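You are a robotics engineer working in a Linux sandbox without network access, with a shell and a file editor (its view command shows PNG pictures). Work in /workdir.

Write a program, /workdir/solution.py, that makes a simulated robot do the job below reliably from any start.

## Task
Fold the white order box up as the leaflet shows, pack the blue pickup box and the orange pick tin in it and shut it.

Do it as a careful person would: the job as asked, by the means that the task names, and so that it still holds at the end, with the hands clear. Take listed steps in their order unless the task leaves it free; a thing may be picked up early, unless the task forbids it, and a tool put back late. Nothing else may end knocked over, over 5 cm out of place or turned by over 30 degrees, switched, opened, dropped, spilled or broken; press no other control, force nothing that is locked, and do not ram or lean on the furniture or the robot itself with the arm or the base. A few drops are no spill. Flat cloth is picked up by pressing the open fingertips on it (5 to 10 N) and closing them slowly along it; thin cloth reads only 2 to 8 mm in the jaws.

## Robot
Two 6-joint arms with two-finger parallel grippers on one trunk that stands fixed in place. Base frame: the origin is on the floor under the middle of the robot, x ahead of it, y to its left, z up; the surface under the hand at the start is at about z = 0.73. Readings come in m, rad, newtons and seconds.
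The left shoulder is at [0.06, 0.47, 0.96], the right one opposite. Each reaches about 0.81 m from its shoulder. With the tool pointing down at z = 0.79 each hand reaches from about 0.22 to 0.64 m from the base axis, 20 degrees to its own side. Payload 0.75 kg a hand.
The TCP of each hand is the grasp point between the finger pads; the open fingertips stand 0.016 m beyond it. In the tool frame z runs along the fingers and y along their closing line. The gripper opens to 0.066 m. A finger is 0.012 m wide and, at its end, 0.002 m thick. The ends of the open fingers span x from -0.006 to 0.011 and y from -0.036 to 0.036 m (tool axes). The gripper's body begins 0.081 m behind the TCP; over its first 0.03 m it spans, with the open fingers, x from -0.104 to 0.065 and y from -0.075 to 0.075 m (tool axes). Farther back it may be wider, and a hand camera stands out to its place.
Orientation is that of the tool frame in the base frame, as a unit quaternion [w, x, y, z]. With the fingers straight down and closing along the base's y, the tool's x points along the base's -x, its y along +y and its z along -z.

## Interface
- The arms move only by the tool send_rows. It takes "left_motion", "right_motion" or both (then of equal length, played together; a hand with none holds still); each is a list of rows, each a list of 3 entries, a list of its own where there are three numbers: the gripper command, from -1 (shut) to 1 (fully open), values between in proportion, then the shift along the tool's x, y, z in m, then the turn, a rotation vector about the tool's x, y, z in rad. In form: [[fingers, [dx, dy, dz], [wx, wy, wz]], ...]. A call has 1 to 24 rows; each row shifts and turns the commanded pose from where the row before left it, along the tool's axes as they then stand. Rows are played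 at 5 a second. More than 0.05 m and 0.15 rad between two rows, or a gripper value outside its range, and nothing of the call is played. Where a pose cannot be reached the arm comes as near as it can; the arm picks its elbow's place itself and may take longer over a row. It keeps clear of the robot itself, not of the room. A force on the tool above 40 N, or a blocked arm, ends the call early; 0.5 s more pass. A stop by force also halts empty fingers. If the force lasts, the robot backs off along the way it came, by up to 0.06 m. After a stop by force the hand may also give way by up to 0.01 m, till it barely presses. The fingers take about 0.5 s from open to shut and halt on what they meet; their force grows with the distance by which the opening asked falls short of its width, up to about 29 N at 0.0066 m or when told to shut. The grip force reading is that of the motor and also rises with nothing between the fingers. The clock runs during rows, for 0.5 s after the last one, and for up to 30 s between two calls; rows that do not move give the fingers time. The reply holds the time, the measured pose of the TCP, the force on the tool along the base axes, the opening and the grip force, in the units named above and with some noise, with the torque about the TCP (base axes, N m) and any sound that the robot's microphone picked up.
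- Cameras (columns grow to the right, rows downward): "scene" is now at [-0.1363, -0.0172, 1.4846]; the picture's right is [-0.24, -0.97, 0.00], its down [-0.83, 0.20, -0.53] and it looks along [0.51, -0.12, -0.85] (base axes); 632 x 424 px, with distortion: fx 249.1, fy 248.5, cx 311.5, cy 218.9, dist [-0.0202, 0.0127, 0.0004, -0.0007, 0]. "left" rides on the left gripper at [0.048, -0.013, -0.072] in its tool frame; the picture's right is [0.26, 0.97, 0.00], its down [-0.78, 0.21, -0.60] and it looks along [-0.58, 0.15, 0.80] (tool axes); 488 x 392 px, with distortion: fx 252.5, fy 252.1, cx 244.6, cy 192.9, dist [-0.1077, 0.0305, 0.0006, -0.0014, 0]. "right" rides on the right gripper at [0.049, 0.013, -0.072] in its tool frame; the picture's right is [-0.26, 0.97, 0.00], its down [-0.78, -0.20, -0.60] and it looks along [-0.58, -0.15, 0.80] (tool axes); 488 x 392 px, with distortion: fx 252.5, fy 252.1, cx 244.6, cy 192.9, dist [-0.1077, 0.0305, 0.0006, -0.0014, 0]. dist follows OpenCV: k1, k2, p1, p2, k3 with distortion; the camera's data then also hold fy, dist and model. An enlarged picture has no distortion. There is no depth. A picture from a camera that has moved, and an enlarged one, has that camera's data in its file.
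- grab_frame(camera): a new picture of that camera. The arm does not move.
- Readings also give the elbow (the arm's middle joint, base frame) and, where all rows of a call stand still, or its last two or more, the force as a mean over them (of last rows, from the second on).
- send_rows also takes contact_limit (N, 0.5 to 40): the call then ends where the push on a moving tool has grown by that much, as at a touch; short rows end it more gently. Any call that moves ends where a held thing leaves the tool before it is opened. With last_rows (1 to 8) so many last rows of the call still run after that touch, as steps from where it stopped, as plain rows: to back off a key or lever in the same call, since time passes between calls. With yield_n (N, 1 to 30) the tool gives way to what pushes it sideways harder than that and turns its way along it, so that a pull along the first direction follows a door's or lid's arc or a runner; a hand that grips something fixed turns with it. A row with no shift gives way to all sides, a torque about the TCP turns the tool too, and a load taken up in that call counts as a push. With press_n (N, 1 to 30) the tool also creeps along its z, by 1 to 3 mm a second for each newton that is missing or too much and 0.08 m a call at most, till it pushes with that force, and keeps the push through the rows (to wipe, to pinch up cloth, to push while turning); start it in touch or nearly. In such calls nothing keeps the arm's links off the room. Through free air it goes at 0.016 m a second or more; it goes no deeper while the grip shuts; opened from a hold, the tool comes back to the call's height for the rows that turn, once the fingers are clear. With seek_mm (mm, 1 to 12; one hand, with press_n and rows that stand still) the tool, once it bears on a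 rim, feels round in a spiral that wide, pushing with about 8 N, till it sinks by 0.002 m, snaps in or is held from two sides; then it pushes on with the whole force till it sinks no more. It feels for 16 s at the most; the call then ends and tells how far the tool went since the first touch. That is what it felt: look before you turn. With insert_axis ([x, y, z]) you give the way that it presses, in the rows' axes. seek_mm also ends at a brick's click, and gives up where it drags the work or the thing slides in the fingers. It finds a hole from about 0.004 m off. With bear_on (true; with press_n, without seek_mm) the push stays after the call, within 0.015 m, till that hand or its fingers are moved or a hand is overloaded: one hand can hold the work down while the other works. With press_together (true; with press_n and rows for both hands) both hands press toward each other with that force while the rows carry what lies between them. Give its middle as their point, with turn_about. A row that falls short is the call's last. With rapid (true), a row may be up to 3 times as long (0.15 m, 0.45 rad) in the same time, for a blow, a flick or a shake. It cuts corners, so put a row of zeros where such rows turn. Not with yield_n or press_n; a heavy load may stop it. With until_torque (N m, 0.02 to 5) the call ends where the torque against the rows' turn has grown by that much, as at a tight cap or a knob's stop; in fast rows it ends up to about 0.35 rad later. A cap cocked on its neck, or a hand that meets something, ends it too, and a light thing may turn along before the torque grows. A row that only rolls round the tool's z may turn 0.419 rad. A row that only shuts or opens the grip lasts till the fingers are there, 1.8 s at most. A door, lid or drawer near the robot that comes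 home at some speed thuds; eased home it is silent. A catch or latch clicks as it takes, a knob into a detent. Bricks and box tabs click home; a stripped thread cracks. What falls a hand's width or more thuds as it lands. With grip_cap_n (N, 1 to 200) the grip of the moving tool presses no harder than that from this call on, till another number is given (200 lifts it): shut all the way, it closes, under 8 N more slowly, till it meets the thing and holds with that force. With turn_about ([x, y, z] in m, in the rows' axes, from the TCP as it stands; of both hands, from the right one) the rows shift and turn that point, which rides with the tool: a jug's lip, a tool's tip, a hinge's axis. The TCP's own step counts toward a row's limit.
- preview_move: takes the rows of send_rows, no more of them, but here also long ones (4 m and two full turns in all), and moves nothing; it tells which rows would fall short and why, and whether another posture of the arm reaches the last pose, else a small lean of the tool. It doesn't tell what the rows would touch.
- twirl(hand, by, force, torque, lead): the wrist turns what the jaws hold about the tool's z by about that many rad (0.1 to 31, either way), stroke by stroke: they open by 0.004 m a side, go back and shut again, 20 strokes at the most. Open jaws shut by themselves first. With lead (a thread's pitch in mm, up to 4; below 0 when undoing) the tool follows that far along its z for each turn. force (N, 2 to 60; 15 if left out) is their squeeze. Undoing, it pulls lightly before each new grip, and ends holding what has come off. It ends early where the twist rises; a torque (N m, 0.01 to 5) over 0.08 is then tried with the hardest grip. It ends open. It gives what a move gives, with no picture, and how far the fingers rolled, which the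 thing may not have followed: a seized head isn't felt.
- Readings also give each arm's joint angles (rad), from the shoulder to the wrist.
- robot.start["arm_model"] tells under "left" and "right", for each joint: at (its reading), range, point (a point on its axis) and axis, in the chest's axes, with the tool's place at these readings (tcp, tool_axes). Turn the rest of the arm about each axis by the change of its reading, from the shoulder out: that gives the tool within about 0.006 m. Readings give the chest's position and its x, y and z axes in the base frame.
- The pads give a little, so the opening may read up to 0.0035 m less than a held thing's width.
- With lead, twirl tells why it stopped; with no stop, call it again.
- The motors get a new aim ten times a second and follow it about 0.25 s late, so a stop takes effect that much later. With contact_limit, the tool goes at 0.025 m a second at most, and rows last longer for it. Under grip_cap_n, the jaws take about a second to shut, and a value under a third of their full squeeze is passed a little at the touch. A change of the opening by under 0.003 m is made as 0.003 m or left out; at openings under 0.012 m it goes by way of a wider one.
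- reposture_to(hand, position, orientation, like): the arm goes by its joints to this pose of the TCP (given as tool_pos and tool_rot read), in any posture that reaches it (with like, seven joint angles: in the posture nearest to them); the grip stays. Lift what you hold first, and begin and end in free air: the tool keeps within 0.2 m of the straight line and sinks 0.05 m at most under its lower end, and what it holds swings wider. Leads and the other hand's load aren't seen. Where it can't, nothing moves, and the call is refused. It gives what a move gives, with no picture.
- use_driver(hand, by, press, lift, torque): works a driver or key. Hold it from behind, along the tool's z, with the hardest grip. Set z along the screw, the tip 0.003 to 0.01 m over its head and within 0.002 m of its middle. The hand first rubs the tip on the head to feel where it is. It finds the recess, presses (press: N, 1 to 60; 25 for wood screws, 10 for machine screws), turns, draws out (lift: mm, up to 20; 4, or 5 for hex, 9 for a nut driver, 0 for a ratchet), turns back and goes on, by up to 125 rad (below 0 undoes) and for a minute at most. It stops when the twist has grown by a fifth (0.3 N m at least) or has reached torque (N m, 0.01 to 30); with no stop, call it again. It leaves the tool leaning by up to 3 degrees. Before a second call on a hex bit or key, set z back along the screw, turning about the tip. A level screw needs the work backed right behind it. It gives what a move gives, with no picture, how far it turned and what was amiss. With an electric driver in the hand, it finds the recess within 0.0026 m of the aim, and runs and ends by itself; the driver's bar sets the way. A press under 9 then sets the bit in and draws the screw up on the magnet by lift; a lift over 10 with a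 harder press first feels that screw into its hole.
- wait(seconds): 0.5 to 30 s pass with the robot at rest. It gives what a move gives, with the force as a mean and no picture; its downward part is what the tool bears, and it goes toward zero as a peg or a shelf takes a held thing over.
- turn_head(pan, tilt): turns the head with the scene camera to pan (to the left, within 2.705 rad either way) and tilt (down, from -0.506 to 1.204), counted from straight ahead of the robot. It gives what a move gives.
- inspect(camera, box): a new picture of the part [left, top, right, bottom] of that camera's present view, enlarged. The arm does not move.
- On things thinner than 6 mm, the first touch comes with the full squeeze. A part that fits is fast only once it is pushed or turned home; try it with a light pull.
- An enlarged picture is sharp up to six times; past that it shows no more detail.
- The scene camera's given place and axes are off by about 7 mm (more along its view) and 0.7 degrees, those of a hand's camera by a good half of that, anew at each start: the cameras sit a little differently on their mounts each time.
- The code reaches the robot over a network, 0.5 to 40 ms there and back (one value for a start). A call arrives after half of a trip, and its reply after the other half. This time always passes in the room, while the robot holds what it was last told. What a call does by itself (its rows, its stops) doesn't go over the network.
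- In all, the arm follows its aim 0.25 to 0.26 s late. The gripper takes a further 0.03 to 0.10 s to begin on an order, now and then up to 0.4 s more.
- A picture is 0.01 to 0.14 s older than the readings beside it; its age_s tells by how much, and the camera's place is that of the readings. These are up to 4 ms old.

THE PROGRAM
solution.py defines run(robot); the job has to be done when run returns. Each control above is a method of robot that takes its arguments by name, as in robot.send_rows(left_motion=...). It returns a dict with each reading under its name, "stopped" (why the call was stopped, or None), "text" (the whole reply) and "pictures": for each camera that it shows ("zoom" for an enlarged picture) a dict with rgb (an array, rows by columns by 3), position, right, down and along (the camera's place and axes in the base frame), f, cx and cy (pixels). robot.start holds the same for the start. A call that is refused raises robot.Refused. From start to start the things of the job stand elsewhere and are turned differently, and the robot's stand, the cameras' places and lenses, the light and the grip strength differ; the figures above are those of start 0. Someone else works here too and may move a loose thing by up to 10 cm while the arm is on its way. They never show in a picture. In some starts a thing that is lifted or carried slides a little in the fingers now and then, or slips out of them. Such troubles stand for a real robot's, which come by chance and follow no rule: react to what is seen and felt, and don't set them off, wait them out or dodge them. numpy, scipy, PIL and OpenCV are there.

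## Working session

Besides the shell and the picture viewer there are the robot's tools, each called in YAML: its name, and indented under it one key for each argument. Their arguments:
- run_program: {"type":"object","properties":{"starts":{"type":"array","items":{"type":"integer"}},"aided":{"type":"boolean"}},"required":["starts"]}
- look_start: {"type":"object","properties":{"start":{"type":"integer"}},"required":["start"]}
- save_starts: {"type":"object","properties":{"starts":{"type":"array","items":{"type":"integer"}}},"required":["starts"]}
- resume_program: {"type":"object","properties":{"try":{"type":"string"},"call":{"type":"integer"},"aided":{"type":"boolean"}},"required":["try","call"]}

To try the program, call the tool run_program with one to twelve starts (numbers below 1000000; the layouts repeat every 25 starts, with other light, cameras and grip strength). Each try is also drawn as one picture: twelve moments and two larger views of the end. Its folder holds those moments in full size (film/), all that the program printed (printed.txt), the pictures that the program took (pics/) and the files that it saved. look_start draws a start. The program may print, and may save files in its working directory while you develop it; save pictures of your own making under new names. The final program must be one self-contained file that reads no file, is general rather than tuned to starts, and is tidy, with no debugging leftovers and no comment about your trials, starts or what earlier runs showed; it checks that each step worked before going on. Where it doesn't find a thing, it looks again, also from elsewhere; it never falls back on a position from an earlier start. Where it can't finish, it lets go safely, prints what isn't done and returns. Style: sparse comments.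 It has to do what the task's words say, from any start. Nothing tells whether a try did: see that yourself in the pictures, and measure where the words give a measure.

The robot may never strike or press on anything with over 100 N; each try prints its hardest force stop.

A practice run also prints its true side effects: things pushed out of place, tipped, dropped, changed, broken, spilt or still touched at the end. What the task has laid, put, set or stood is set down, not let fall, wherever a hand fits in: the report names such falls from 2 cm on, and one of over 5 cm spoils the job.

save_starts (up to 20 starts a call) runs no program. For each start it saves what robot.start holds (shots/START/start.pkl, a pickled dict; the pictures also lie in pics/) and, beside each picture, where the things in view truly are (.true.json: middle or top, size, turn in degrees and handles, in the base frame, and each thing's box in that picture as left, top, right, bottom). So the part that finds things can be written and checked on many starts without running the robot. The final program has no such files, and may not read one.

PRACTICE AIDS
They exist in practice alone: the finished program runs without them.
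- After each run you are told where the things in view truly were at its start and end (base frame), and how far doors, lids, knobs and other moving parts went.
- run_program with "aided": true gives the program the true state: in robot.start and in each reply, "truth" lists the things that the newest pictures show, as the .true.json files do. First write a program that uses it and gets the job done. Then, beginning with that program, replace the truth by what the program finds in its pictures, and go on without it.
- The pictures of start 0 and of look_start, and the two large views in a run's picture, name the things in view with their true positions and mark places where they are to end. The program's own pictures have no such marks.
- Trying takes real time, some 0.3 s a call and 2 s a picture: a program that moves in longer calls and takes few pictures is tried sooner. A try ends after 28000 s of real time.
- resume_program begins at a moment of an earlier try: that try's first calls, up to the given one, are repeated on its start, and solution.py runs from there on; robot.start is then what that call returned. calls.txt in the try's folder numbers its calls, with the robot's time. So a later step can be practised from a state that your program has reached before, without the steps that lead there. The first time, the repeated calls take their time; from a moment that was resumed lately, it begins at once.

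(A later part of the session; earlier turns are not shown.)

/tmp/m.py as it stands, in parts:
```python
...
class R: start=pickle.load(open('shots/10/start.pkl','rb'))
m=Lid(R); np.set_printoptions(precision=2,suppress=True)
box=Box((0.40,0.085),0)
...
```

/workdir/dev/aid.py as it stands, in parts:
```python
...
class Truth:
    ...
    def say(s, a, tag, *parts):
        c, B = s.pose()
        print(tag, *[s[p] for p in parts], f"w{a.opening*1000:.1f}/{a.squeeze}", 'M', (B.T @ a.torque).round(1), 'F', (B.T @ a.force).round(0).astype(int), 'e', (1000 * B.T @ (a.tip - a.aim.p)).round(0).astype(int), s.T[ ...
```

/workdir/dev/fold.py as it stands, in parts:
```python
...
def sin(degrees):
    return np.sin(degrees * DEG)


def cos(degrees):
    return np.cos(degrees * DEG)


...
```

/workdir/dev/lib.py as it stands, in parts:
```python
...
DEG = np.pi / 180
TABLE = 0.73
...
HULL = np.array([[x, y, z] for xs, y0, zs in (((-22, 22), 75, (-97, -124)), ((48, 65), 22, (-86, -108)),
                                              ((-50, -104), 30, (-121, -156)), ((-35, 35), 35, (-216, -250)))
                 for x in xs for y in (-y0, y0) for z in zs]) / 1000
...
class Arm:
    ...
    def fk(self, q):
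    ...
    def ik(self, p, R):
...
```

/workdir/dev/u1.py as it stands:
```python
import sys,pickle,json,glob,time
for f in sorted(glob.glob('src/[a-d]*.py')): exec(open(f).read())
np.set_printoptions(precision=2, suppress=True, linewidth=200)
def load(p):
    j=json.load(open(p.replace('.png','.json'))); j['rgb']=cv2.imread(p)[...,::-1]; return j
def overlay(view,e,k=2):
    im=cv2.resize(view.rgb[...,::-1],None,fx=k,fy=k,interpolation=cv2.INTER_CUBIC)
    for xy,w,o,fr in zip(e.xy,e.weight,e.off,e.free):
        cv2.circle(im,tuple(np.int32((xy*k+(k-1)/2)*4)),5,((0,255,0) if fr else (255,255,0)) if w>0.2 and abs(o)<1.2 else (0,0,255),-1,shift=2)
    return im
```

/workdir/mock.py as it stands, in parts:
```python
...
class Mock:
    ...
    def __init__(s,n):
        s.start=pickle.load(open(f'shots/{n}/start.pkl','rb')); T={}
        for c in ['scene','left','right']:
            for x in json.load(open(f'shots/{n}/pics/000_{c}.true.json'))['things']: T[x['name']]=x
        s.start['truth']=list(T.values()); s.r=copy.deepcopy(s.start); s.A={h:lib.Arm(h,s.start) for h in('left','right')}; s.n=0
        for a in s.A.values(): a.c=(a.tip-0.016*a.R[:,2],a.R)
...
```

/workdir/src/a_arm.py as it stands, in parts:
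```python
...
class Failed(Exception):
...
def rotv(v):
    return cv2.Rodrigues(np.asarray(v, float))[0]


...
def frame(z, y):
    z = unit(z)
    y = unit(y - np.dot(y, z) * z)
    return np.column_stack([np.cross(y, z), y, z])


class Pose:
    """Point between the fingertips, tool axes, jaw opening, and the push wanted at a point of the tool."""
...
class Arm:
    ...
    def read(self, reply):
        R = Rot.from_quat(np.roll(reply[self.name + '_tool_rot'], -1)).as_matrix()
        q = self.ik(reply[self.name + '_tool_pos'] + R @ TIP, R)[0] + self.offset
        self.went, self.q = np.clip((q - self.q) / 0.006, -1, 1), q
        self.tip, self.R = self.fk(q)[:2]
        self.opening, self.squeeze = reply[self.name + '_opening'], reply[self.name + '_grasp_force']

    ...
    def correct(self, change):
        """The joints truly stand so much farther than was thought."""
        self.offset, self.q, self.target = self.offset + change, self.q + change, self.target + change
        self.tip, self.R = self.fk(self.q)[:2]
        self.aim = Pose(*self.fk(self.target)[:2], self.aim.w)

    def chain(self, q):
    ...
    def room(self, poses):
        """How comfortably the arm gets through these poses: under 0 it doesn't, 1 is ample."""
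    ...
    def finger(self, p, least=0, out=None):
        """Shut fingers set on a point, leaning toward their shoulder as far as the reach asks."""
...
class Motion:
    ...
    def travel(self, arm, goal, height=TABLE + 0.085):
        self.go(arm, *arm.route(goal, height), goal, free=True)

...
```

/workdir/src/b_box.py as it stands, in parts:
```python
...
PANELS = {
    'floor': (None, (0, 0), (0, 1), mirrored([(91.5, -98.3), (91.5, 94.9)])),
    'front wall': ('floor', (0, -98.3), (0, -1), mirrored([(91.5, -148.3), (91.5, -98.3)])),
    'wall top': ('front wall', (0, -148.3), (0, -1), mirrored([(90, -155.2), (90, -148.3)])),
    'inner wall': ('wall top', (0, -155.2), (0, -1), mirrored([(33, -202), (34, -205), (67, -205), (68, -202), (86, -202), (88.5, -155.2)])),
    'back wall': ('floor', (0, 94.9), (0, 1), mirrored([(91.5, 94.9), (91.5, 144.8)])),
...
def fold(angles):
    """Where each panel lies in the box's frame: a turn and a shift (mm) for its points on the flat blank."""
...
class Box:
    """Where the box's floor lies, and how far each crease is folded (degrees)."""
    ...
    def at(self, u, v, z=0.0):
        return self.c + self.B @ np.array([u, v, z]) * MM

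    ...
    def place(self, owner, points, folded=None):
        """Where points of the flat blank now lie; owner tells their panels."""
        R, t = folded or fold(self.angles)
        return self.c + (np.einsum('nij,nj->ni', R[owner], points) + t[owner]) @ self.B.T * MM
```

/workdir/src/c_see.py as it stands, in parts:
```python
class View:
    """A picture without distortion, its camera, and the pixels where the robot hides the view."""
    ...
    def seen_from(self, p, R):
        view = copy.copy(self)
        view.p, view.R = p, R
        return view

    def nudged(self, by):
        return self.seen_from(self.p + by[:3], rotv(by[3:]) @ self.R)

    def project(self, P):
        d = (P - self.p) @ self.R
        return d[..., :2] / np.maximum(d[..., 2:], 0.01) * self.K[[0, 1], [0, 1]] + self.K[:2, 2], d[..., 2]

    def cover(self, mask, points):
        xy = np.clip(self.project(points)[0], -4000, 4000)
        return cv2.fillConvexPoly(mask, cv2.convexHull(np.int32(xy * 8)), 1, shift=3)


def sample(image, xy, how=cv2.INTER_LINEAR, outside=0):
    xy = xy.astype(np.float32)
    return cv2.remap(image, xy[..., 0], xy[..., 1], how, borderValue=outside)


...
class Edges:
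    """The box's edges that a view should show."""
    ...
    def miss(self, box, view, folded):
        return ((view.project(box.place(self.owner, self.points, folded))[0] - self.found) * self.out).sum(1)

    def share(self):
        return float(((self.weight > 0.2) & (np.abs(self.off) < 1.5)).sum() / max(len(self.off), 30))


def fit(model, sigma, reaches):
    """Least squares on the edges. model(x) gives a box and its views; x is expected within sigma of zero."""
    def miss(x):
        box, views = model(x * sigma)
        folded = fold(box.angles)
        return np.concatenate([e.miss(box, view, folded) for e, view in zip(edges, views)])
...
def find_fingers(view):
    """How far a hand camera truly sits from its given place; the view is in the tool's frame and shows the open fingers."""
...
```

View /workdir/v/m.png

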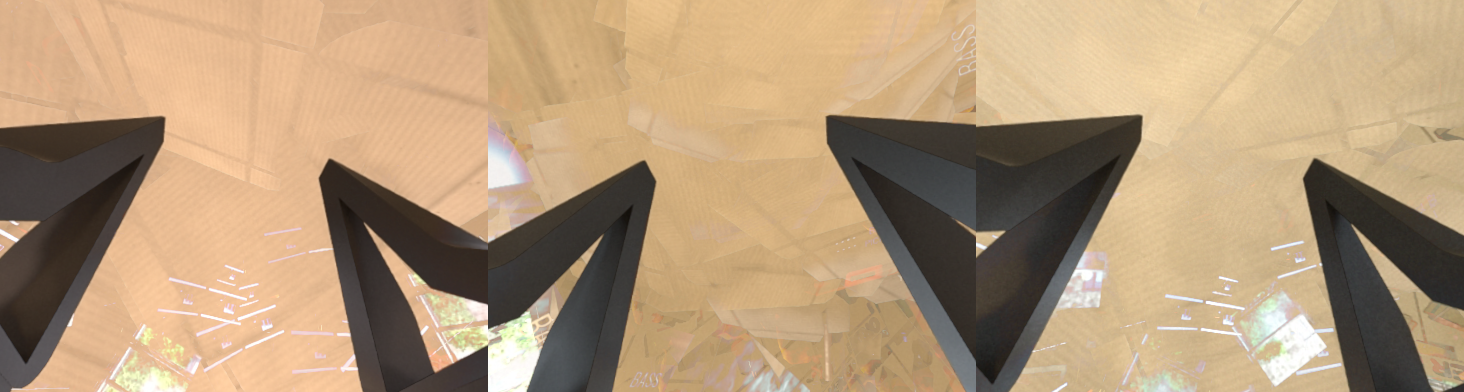

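```bash
cd /workdir; cat > v/design.py <<'E'
exec(open('dev/u1.py').read())
out=pickle.load(open('v/cal.pkl','rb')); S=pickle.load(open('shots/10/start.pkl','rb'))
rng=np.random.default_rng(1)
boxes=[Box((0.433,0.13),13*DEG),Box((0.425,0.11),20*DEG)]; box=boxes[0]
def mk(b,row):
    u,v,z,a,c,roll=row
    return Pose(b.at(u,v,z), b.B@frame([np.tan(a*DEG),np.tan(c*DEG),-1],[-sin(roll),cos(roll),0]))
sig=np.r_[[0.02,0.02,0.05],[0.02,0.01,0.01,0.04,0.03,0.04],[0.005]*3]
for name in ('left','right'):
    arm=Arm(name,S); mp,mR,K=out[10][1][name]; mp=mp-[0.003,0,0]; comp=out[10][2][name]
    base=View(dict(f=K[0,0],fy=K[1,1],cx=K[0,2],cy=K[1,2],position=mp,right=mR[:,0],down=mR[:,1],along=mR[:,2],rgb=comp))
    base.hidden=cv2.dilate(np.uint8(comp.mean(2)<100),np.ones((25,25)))
    def rand(z):
        while True:
            row=np.array([rng.integers(-16,14)*10,rng.integers(-22,30)*10,rng.integers(*z)*10,rng.integers(-6,10)*5,rng.integers(-8,9)*5,rng.integers(-18,18)*10])
            ps=[mk(b,row) for b in boxes]; H=[p.p+HULL@p.R.T for p in ps]
            if all(arm.room([p])>0.3 for p in ps) and all(h[:,0].max()<0.56 and h[:,2].min()>TABLE+0.05 and (0.77*(h[:,0]-.43)+.64*(h[:,1]-.47)).max()<0 for h in H) and abs(arm.ik(ps[0].p,ps[0].R)[0][5])<2.2: return row,ps[0]
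    work=[]
    for _ in range(60):
        row,p=rand((0,12)); J=arm.fk(arm.ik(p.p,p.R)[0])[2][:3]; work.append(np.hstack([-np.column_stack([X,Y,np.cross(Z,p.p-box.c)]),J,np.zeros((3,3))]))
    W=np.vstack(work); W=W.T@W/60
    C=[]
    while len(C)<500:
        row,p=rand((5,15)); v=base.seen_from(p.p+p.R@mp,p.R@mR); e=Edges(v,box)
        if len(e.xy)<70 or np.linalg.eigvalsh(e.out.T@e.out)[0]<20: continue
        e.found=e.xy; F=fold({}); J=np.column_stack([e.miss(box,v.nudged(d),F)/1e-5 for d in np.eye(6)*1e-5])
        Cv=np.linalg.inv(J.T@J/2.0**2+np.eye(6)*1e-3); q=arm.ik(p.p,p.R)[0]; Jq=arm.fk(q)[2]
        A=np.eye(6); l=v.p-p.p; A[:3,3:]=np.cross(np.eye(3),l).T
        G=np.hstack([-np.vstack([np.column_stack([X,Y,np.cross(Z,v.p-box.c)]),np.column_stack([0*X,0*X,Z])]),A@Jq,A@np.vstack([np.zeros((3,3)),p.R])])
        Cv=Cv+A@np.diag([0.0007**2]*3+[0.003**2]*3)@A.T
        C.append((row,q,G.T@np.linalg.inv(Cv)@G,len(e.xy)))
    cost=lambda S_:np.sqrt(np.trace(W@np.linalg.inv(np.diag(sig**-2.)+sum(C[i][2] for i in S_))))*1000
    sel=[]
    for k in range(6):
        sel.append(min(range(len(C)),key=lambda i:cost(sel+[i]) if i not in sel else 99)); print(k,round(cost(sel),2),end='; ')
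    for k in list(range(6))*2:
        rest=sel[:k]+sel[k+1:]; sel[k]=min(range(len(C)),key=lambda i:cost(rest+[i]) if i not in rest else 99)
    park=arm.finger(np.array([0.3,0.1+0.38*arm.side,0.94])); qp=arm.ik(park.p,park.R)[0]
    L=lambda o:np.abs(np.diff([qp]+[C[i][1] for i in o]+[qp],axis=0)).max(1).sum()
    o=min(itertools.permutations(sel),key=L)
    print(name,cost(sel),L(o),[tuple(C[i][0].tolist()) for i in o],[C[i][3] for i in o])
E
time python v/design.py
```

```text
0 4.86; 1 1.79; 2 1.22; 3 0.92; 4 0.78; 5 0.69; left 0.6583208217318847 9.23939195020181 [(-100, 270, 130, -10, -30, -20), (60, 130, 70, 0, 30, -170), (-80, 100, 130, 40, -40, 100), (-160, 160, 110, 40, 15, -60), (-10, -190, 90, 10, -35, 40), (-60, -120, 50, -15, -25, 10)] [311, 123, 157, 257, 127, 85]
0 3.61; 1 1.39; 2 1.03; 3 0.85; 4 0.75; 5 0.67; right 0.6467658851694819 9.866083004604409 [(-60, -140, 70, 40, -35, 160), (-40, -190, 60, -5, 15, 80), (-70, -190, 80, 20, 40, 80), (-110, -90, 50, -25, 40, 10), (-150, 60, 140, 20, 35, -50), (-160, -90, 90, 30, -10, 70)] [120, 330, 425, 185, 222, 357]
real	0m22.880s
user	0m22.670s
sys	0m0.173s
```

```bash
cd /workdir; cat > v/col.py <<'E'
exec(open('dev/u1.py').read())
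for n in range(25):
    v=View(load(f'shots/{n}/pics/000_scene.png')); T={t['name']:t for t in json.load(open(f'shots/{n}/pics/000_scene.true.json'))['things']}
    t=T['white order box']; yaw=t['yaw']*DEG; b=Box(t['centre'],yaw)
    s=lambda P: sample(v.log,v.project(np.array(P))[0][:,None])[:,0]
    C=s([b.at(u,w) for u in (-30,0,30) for w in range(-180,340,20)]); G=s([[x,y,.73] for x in np.arange(.3,.55,.02) for y in (.56,.6,-.42,-.46)])
    f=lambda A:np.percentile(A[:,1]-A[:,0],[10,50,90]); g=lambda A:np.median(A[:,1]-A[:,2])
    print(n,'card',f(C),round(g(C),2),np.exp(np.median(C[:,1])).round(),'table',f(G),round(g(G),2),np.exp(np.median(G[:,1])).round())
print({k:{a:b for a,b in t.items() if a not in('name','box')} for k,t in T.items() if 'order box ' not in k})
E
python v/col.py
```

```text
0 card [-0.12 -0.12 -0.11] 0.23 183.0 table [-0.49  0.02  0.11] 0.29 99.0
1 card [-0.15 -0.13 -0.12] 0.27 210.0 table [-0.15  0.05  0.07] 0.35 128.0
2 card [-0.08 -0.06 -0.06] 0.21 189.0 table [0.07 0.13 0.15] 0.29 111.0
3 card [-0.17 -0.17 -0.14] 0.3 194.0 table [0.   0.03 0.04] 0.36 121.0
4 card [-0.18 -0.17 -0.09] 0.3 183.0 table [0.06 0.07 0.09] 0.28 149.0
5 card [-0.17 -0.16 -0.15] 0.23 193.0 table [-0.24  0.02  0.04] 0.32 115.0
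6 card [-0.15 -0.15 -0.05] 0.23 183.0 table [-0.03  0.09  0.11] 0.23 138.0
7 card [-0.19 -0.18 -0.15] 0.3 186.0 table [-0.23  0.03  0.05] 0.32 110.0
8 card [-0.19 -0.18 -0.12] 0.29 152.0 table [-0.1   0.04  0.08] 0.23 111.0
9 card [-0.17 -0.16 -0.15] 0.23 200.0 table [0.03 0.04 0.06] 0.29 123.0
10 card [-0.11 -0.1  -0.09] 0.19 210.0 table [-0.24  0.07  0.09] 0.28 120.0
11 card [-0.16 -0.15 -0.14] 0.23 207.0 table [-0.56 -0.44  0.04] 0.68 115.0
12 card [-0.15 -0.14 -0.13] 0.24 223.0 table [0.02 0.04 0.07] 0.31 133.0
13 card [-0.11 -0.08 -0.05] 0.2 225.0 table [-0.06  0.02  0.07] 0.34 133.0
14 card [-0.1  -0.08 -0.06] 0.2 230.0 table [0.01 0.03 0.05] 0.31 144.0
15 card [-0.02 -0.    0.  ] 0.17 262.0 table [-0.4   0.06  0.08] 0.31 158.0
16 card [-0.15 -0.14 -0.11] 0.19 214.0 table [-0.04  0.07  0.08] 0.23 135.0
17 card [-0.18 -0.17 -0.17] 0.25 197.0 table [-0.22  0.01  0.03] 0.33 118.0
18 card [-0.13 -0.12 -0.1 ] 0.21 232.0 table [-0.23  0.05  0.06] 0.31 133.0
19 card [-0.11 -0.11 -0.1 ] 0.15 214.0 table [-0.11  0.09  0.1 ] 0.22 130.0
20 card [-0.08 -0.07 -0.06] 0.22 235.0 table [0.   0.1  0.12] 0.24 149.0
21 card [-0.12 -0.1  -0.1 ] 0.23 199.0 table [0.07 0.09 0.11] 0.31 121.0
22 card [-0.07 -0.05 -0.03] 0.17 248.0 table [0.03 0.05 0.08] 0.32 151.0
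23 card [-0.25 -0.24 -0.24] 0.29 181.0 table [-0.49 -0.04 -0.03] 0.37 106.0
24 card [-0.16 -0.15 -0.15] 0.27 201.0 table [-0.37  0.05  0.07] 0.33 105.0
{'white order box': {'centre': [0.432, 0.08, 0.731], 'size': [0.183, 0.193, 0.003], 'yaw': 7.0, 'tilt': 0, 'foot_top_z': [0.73, 0.733]}, 'blue pickup box': {'centre': [0.514, -0.272, 0.749], 'size': [0.1, 0.052, 0.021], 'yaw': 134.0, 'tilt': 0, 'foot_top_z': [0.739, 0.76]}, 'orange pick tin': {'centre': [0.58, -0.215, 0.747], 'size': [0.059, 0.041, 0.017], 'yaw': 126.0, 'tilt': 0, 'foot_top_z': [0.739, 0.756]}, 'order board': {'centre': [0.546, -0.244, 0.734], 'size': [0.15, 0.19, 0.009], 'yaw': 131.0, 'tilt': 0, 'foot_top_z': [0.73, 0.739]}}
```

```bash
cd /workdir; cat > src/d_eyes.py <<'E'
CELL = 0.004
PLAN = np.stack(np.meshgrid(np.arange(-0.1, 1.2, CELL), np.arange(-0.75, 0.95, CELL), TABLE, indexing='ij'), -1)[:, :, 0]
CUBE = np.array(list(itertools.product((-1, 1), repeat=3)))
# Hand poses over the blank for calibration: place (mm), lean along u and v, roll (degrees).
SURVEY = {'left': [(-100, 270, 130, -10, -30, -20), (60, 130, 70, 0, 30, -170), (-80, 100, 130, 40, -40, 100),
                   (-160, 160, 110, 40, 15, -60), (-10, -190, 90, 10, -35, 40), (-60, -120, 50, -15, -25, 10)],
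          'right': [(-60, -140, 70, 40, -35, 160), (-40, -190, 60, -5, 15, 80), (-70, -190, 80, 20, 40, 80),
                    (-110, -90, 50, -25, 40, 10), (-150, 60, 140, 20, 35, -50), (-160, -90, 90, 30, -10, 70)]}


def corners(box):
    return [box.place(np.full(len(panel[3]), i), np.pad(panel[3], ((0, 0), (0, 1)))) for i, panel in enumerate(PANELS.values())]


def warmth(view):
    """For each pixel: 1 where it is warmer and lighter than the table, -1 where it is like it, 0 where hidden."""
    tone = view.log[..., 0] - 0.88 * view.log[..., 1]
    xy = view.project(PLAN[90:175:2, 110:340:2])[0]
    table = sample(tone, xy)[sample(view.hidden, xy, cv2.INTER_NEAREST, 1) == 0]
    return np.tanh((tone - np.percentile(table, 35) - 0.09) / 0.04) * (view.hidden == 0)


def locate(view, box, turns, reach):
    """Where the box's shadow on the table, as the camera casts it, best matches what isn't table."""
    seen = sample(warmth(view), view.project(PLAN)[0]).astype(np.float32)
    best, home = (-np.inf,), np.round((box.c - PLAN[0, 0])[:2] / CELL).astype(int)
    count = int(reach / CELL)
    seen = cv2.getRectSubPix(seen, (2 * (count + 130) + 1,) * 2, (int(home[1]), int(home[0])))
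    for turn in turns:
        shadow = np.zeros((261, 261), np.uint8)
        for P in corners(Box(box.c, box.yaw + turn * DEG, box.angles)):
            P = view.p + (P - view.p) * (view.p[2] - TABLE) / (view.p[2] - P[:, 2:])
            cv2.fillPoly(shadow, [np.int32(((P - PLAN[tuple(home)])[:, 1::-1] / CELL + 130) * 8)], 1, shift=3)
        pattern = 2.0 * shadow - cv2.dilate(shadow, np.ones((11, 11))) - 0.75 * cv2.erode(shadow, np.ones((11, 11)))
        _, score, _, at = cv2.minMaxLoc(cv2.matchTemplate(seen, np.float32(pattern / np.abs(pattern).sum()), cv2.TM_CCORR))
        best = max(best, (score, turn, at))
    score, turn, at = best
    return Box(box.c[:2] + (np.array(at[::-1]) - count) * CELL, box.yaw + turn * DEG, box.angles), score


def moved(box, by, names=()):
    return Box(box.c[:2] + by[:2], box.yaw + by[2], {**box.angles, **{name: box.angles[name] + a for name, a in zip(names, by[3:])}})


class Eyes(Motion):
    def __init__(self, robot):
        super().__init__(robot)
        self.scene, self.fix = View(robot.start['pictures']['scene']), np.zeros(6)
        self.hand_views = {}
        for arm in self.arms:
            view = View(robot.start['pictures'][arm.name])
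            self.hand_views[arm] = view.seen_from(arm.R.T @ (view.p - arm.tip), arm.R.T @ view.R)

    def mask(self, view):
        view.cover(view.hidden, np.array([(x, y, 0.835) for x in (0.05, 0.2) for y in (-0.7, 0.7)]))
        for arm in self.arms:
            joints = arm.chain(arm.q)[3]
            fingers = [np.array([(x, s * (arm.opening / 2 + y), z) for xs, ys, z in (((-0.009, 0.009), (-0.004, 0.007), 0.004), ((-0.028, 0.028), (-0.002, 0.034), -0.06), ((-0.028, 0.028), (-0.002, 0.034), -0.1))
                                 for x in xs for y in ys]) for s in (1, -1)]
            parts = [np.vstack([joints[i] + CUBE * r, joints[k] + CUBE * r]) for i, k, r in ((1, 2, 0.05), (2, 4, 0.033))]
            for part in parts + [arm.tip + points @ arm.R.T for points in (*fingers, HULL[:16] * 1.08, np.vstack([HULL[:8], HULL[16:]]) * 1.08)]:
                view.cover(view.hidden, part)
        return view

    def zoom(self, points, margin=0.06):
        """An enlarged view of the scene round these points."""
        xy = self.scene.project((points[:, None] + CUBE * margin * [1, 1, 0]).reshape(-1, 3))[0]
        size = np.array(self.scene.size[::-1])
        half = np.array([3, 2]) * int(np.clip(np.ceil((np.ptp(xy, axis=0) / [6, 4]).max()), 18, size[0] // 6))
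        middle = np.clip((xy.min(0) + xy.max(0)) // 2, half, size - half).astype(int)
        reply = self.robot.inspect(camera='scene', box=np.r_[middle - half, middle + half].tolist())
        return self.mask(View(reply['pictures']['zoom']).nudged(self.fix))

    def find_blank(self):
        view = self.zoom(np.array([[0.15, -0.3, TABLE], [0.7, 0.6, TABLE]]))
        box = locate(view, Box((0.42, 0.1), 0), range(-180, 180, 4), 0.3)[0]
        x, (edges,) = fit(lambda x: (moved(box, x), [view]), np.array([0.02, 0.02, 0.1]), (10, 6, 4, 3))
        if edges.share() < 0.4:
            raise Failed('the flat order box was not found')
        return moved(box, x)

    def calibrate(self, box):
        """Find the joints' offsets and the cameras' true places from pictures of the flat blank."""
        shots, scenes = [], [self.zoom(np.vstack(corners(box)))]
        for arm in self.arms:
            views, hand = [], self.hand_views[arm]
            for u, v, z, a, b, roll in SURVEY[arm.name]:
                self.travel(arm, Pose(box.at(u, v, z), box.B @ frame([np.tan(a * DEG), np.tan(b * DEG), -1], [-sin(roll), cos(roll), 0])))
                views.append(View(self.robot.grab_frame(camera=arm.name)['pictures'][arm.name]))
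            self.park(arm)
            hand.rgb = np.max([view.rgb for view in views], 0)
            grey = hand.rgb.mean(2)
            hand.hidden = cv2.dilate(np.uint8(grey < 0.5 * np.percentile(grey, 70)), np.ones((15, 15)))
            true = hand.seen_from(hand.p + find_fingers(hand), hand.R)
            for view in views:
                R, view.hidden = view.R @ hand.R.T, hand.hidden
                shots.append((arm, arm.ik(view.p - R @ hand.p, R)[0], view, true))
        scenes.append(self.zoom(np.vstack(corners(box))))

        def model(x):
            views = []
            for arm, q, view, hand in shots:
                own = x[9:18] if arm is self.left else x[18:]
                p, R = arm.chain(q + own[:6])[:2]
                R = R @ rotv(own[6:])
                views.append(view.seen_from(p + R @ hand.p, R @ hand.R))
            return moved(box, x), views + [scene.nudged(x[3:9]) for scene in scenes]
        sigma = np.array([0.02, 0.02, 0.04] + [0.007, 0.007, 0.007, 0.012, 0.012, 0.012] + [0.02, 0.01, 0.01, 0.04, 0.03, 0.04, 0.003, 0.003, 0.003] * 2)
        x, edges = fit(model, sigma, (40, 28, 20, 14, 10, 7, 5, 4, 3))
        self.keep('cal', (shots, scenes, box))  #D
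        self.say('cal', np.round([e.share() for e in edges], 1).tolist(), *[np.round(x[i:i + 6] / DEG, 1).tolist() for i in (9, 18)])  #D
        if np.median([e.share() for e in edges]) < 0.4 or min(e.share() for e in edges[-2:]) < 0.5:
            raise Failed('the cameras could not be calibrated on the blank')
        self.fix = self.fix + x[3:9]
        self.left.correct(x[9:15])
        self.right.correct(x[18:24])
        return moved(box, x)


E
cat > v/t.py <<'E'
exec(open('dev/u1.py').read())
ims=[]
for n in range(25):
    class R: start=pickle.load(open(f'shots/{n}/start.pkl','rb'))
    E=Eyes(R); v=E.mask(E.scene); T={t['name']:t for t in json.load(open(f'shots/{n}/pics/000_scene.true.json'))['things']}
    t=T['white order box']; t0=time.time()
    box,s=locate(v,Box((0.42,0.1),0),range(-180,180,4),0.3)
    x,(e,)=fit(lambda x:(moved(box,x),[v]),np.array([.02,.02,.1]),(4,3,2)); b=moved(box,x)
    print(n,round(s,2),((box.c-t['centre'])[:2]*1000).round(),round(box.yaw/DEG-t['yaw'],1),((b.c-t['centre'])[:2]*1000).round(),round(b.yaw/DEG-t['yaw'],1),round(e.share(),2),round(time.time()-t0,1))
    if n in (1,6,15,11):
        im=v.rgb[...,::-1].copy(); im[v.hidden>0,2]=150; ims.append(np.vstack([im,np.repeat(np.uint8(warmth(v)*120+128)[...,None],3,2)])[:,100:500])
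cv2.imwrite('v/m.png',np.hstack(ims))
E
python v/t.py
```

```text
0 0.72 [ 14. -12.] -2.0 [ 14. -12.] -0.5 1.0 0.7
1 0.53 [  2. -14.] -1.0 [  1. -14.] 0.4 0.88 0.8
2 0.78 [  1. -12.] -1.0 [ 2. -7.] -0.3 0.89 0.8
3 0.65 [10. -2.] -1.0 [ 7. -4.] 0.4 0.99 0.8
4 0.67 [ 6. 11.] -2.0 [ 4. 10.] -0.4 0.99 0.8
5 0.77 [6. 2.] 1.0 [-2.  3.] -0.8 1.0 0.8
6 0.67 [-2. -3.] 1.0 [-8. -1.] -0.5 1.0 0.8
7 0.79 [-1.  5.] 2.0 [-7.  3.] -0.0 1.0 0.8
8 0.54 [-9.  7.] -1.0 [-9.  4.] -0.4 1.0 0.7
9 0.8 [ 8. -3.] 0.0 [ 5. -3.] 0.0 0.99 0.7
10 0.77 [5. 7.] -2.0 [6. 5.] -0.0 0.99 0.8
11 0.32 [-147. -306.] -161.0 [-161. -298.] -160.1 0.3 0.8
12 0.71 [ 28. -12.] 0.0 [ 22. -15.] -1.3 0.67 0.8
13 0.79 [6. 7.] 1.0 [5. 7.] 0.0 1.0 0.8
14 0.29 [ 8. -9.] -1.0 [13. -6.] 0.7 1.0 0.8
15 0.43 [ 7. -3.] 2.0 [ 4. -2.] 0.4 1.0 0.8
16 0.73 [2. 7.] -1.0 [1. 3.] 0.0 0.66 0.8
17 0.72 [ 5. -8.] -2.0 [  2. -10.] -0.1 0.88 0.8
18 0.76 [18.  5.] 1.0 [17. 10.] 0.5 0.83 0.8
19 0.61 [11. -1.] 0.0 [9. 1.] 0.2 0.99 0.8
20 0.72 [-3. 15.] 0.0 [-5. 13.] 0.2 1.0 0.8
21 0.07 [-271. -169.] -185.0 [-272. -170.] -185.9 0.28 0.8
22 0.73 [1. 2.] -1.0 [-1.  1.] -0.7 0.99 0.8
23 0.75 [-3. -6.] 1.0 [-6. -3.] -0.4 1.0 0.7
24 0.7 [16. 20.] 1.0 [ 8. 29.] -0.3 0.45 0.7
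```

View /workdir/v/m.png

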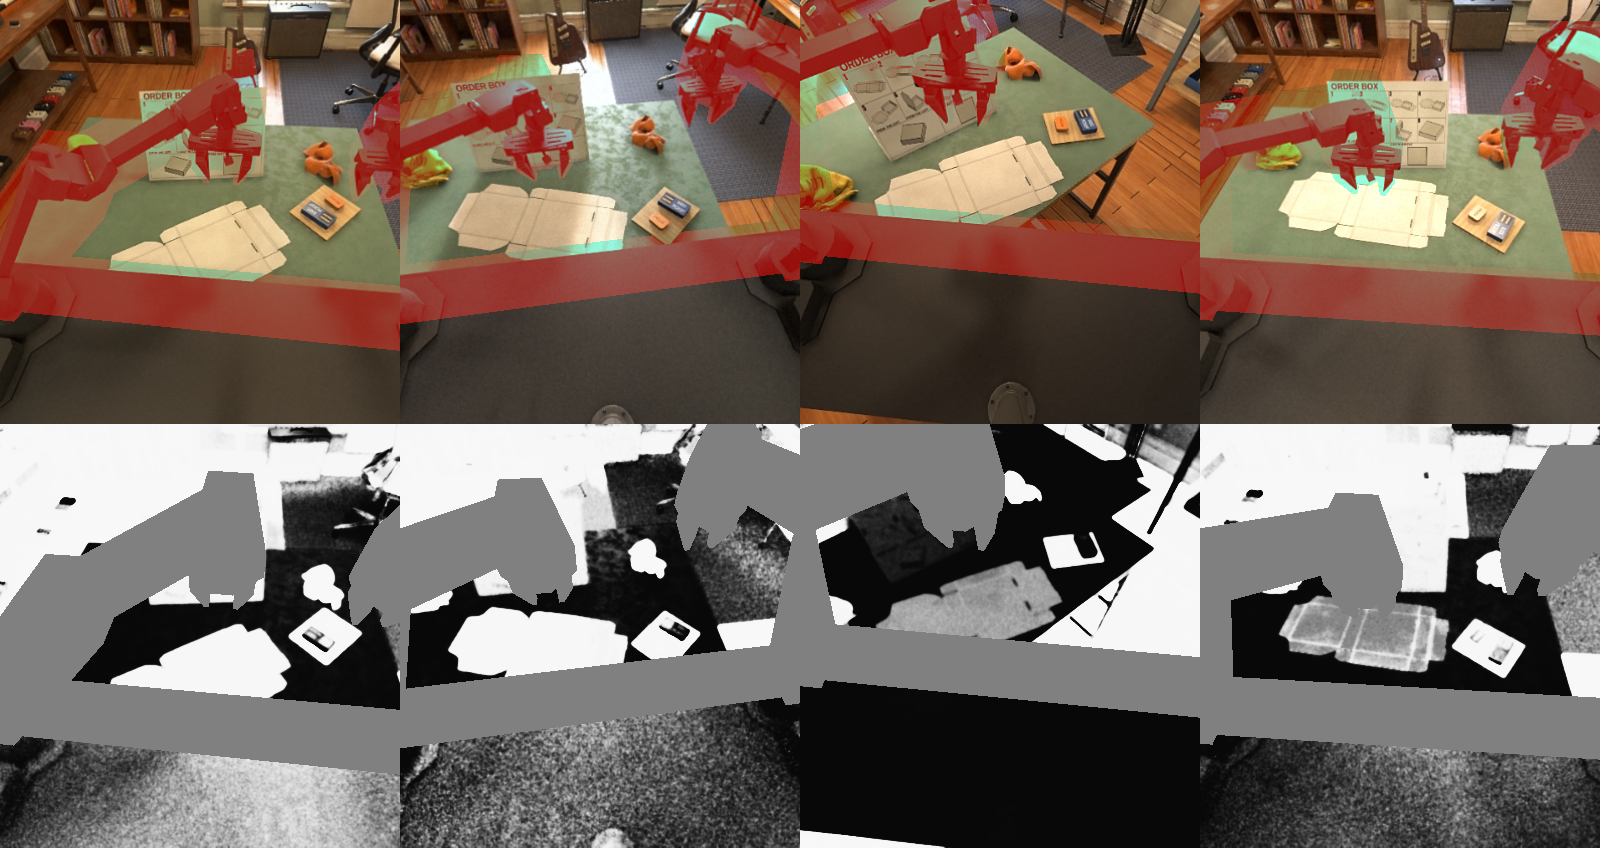

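```bash
cd /workdir; python - <<'E'
s=open('src/d_eyes.py').read()
s=s.replace("""    xy = view.project(PLAN[90:175:2, 110:340:2])[0]
    table = sample(tone, xy)[sample(view.hidden, xy, cv2.INTER_NEAREST, 1) == 0]
    return np.tanh((tone - np.percentile(table, 35) - 0.09) / 0.04) * (view.hidden == 0)""",
"""    xy = view.project(PLAN[95:190:2, 110:340:2])[0]
    table = sample(tone, xy)[sample(view.hidden, xy, cv2.INTER_NEAREST, 1) == 0]
    return np.tanh((tone - np.percentile(table, 15) - 0.1) / 0.04) * (view.hidden == 0)""")
s=s.replace("for x in (0.05, 0.2) for y","for x in (-0.3, 0.197) for y")
open('src/d_eyes.py','w').write(s)
E
python v/t.py | awk '{printf "%s:%s/%s ", $1,$2,$(NF-1)}'
```

```text
0:0.71/1.0 1:0.52/1.0 2:0.75/0.89 3:0.66/0.99 4:0.66/0.98 5:0.78/1.0 6:0.68/1.0 7:0.79/1.0 8:0.54/1.0 9:0.78/0.99 10:0.76/0.99 11:0.62/1.0 12:0.69/0.68 13:0.8/1.0 14:0.67/1.0 15:0.58/1.0 16:0.7/0.66 17:0.73/0.87 18:0.76/0.81 19:0.62/0.99 20:0.74/1.0 21:0.69/0.82 22:0.73/0.99 23:0.75/1.0 24:0.68/0.45 
```

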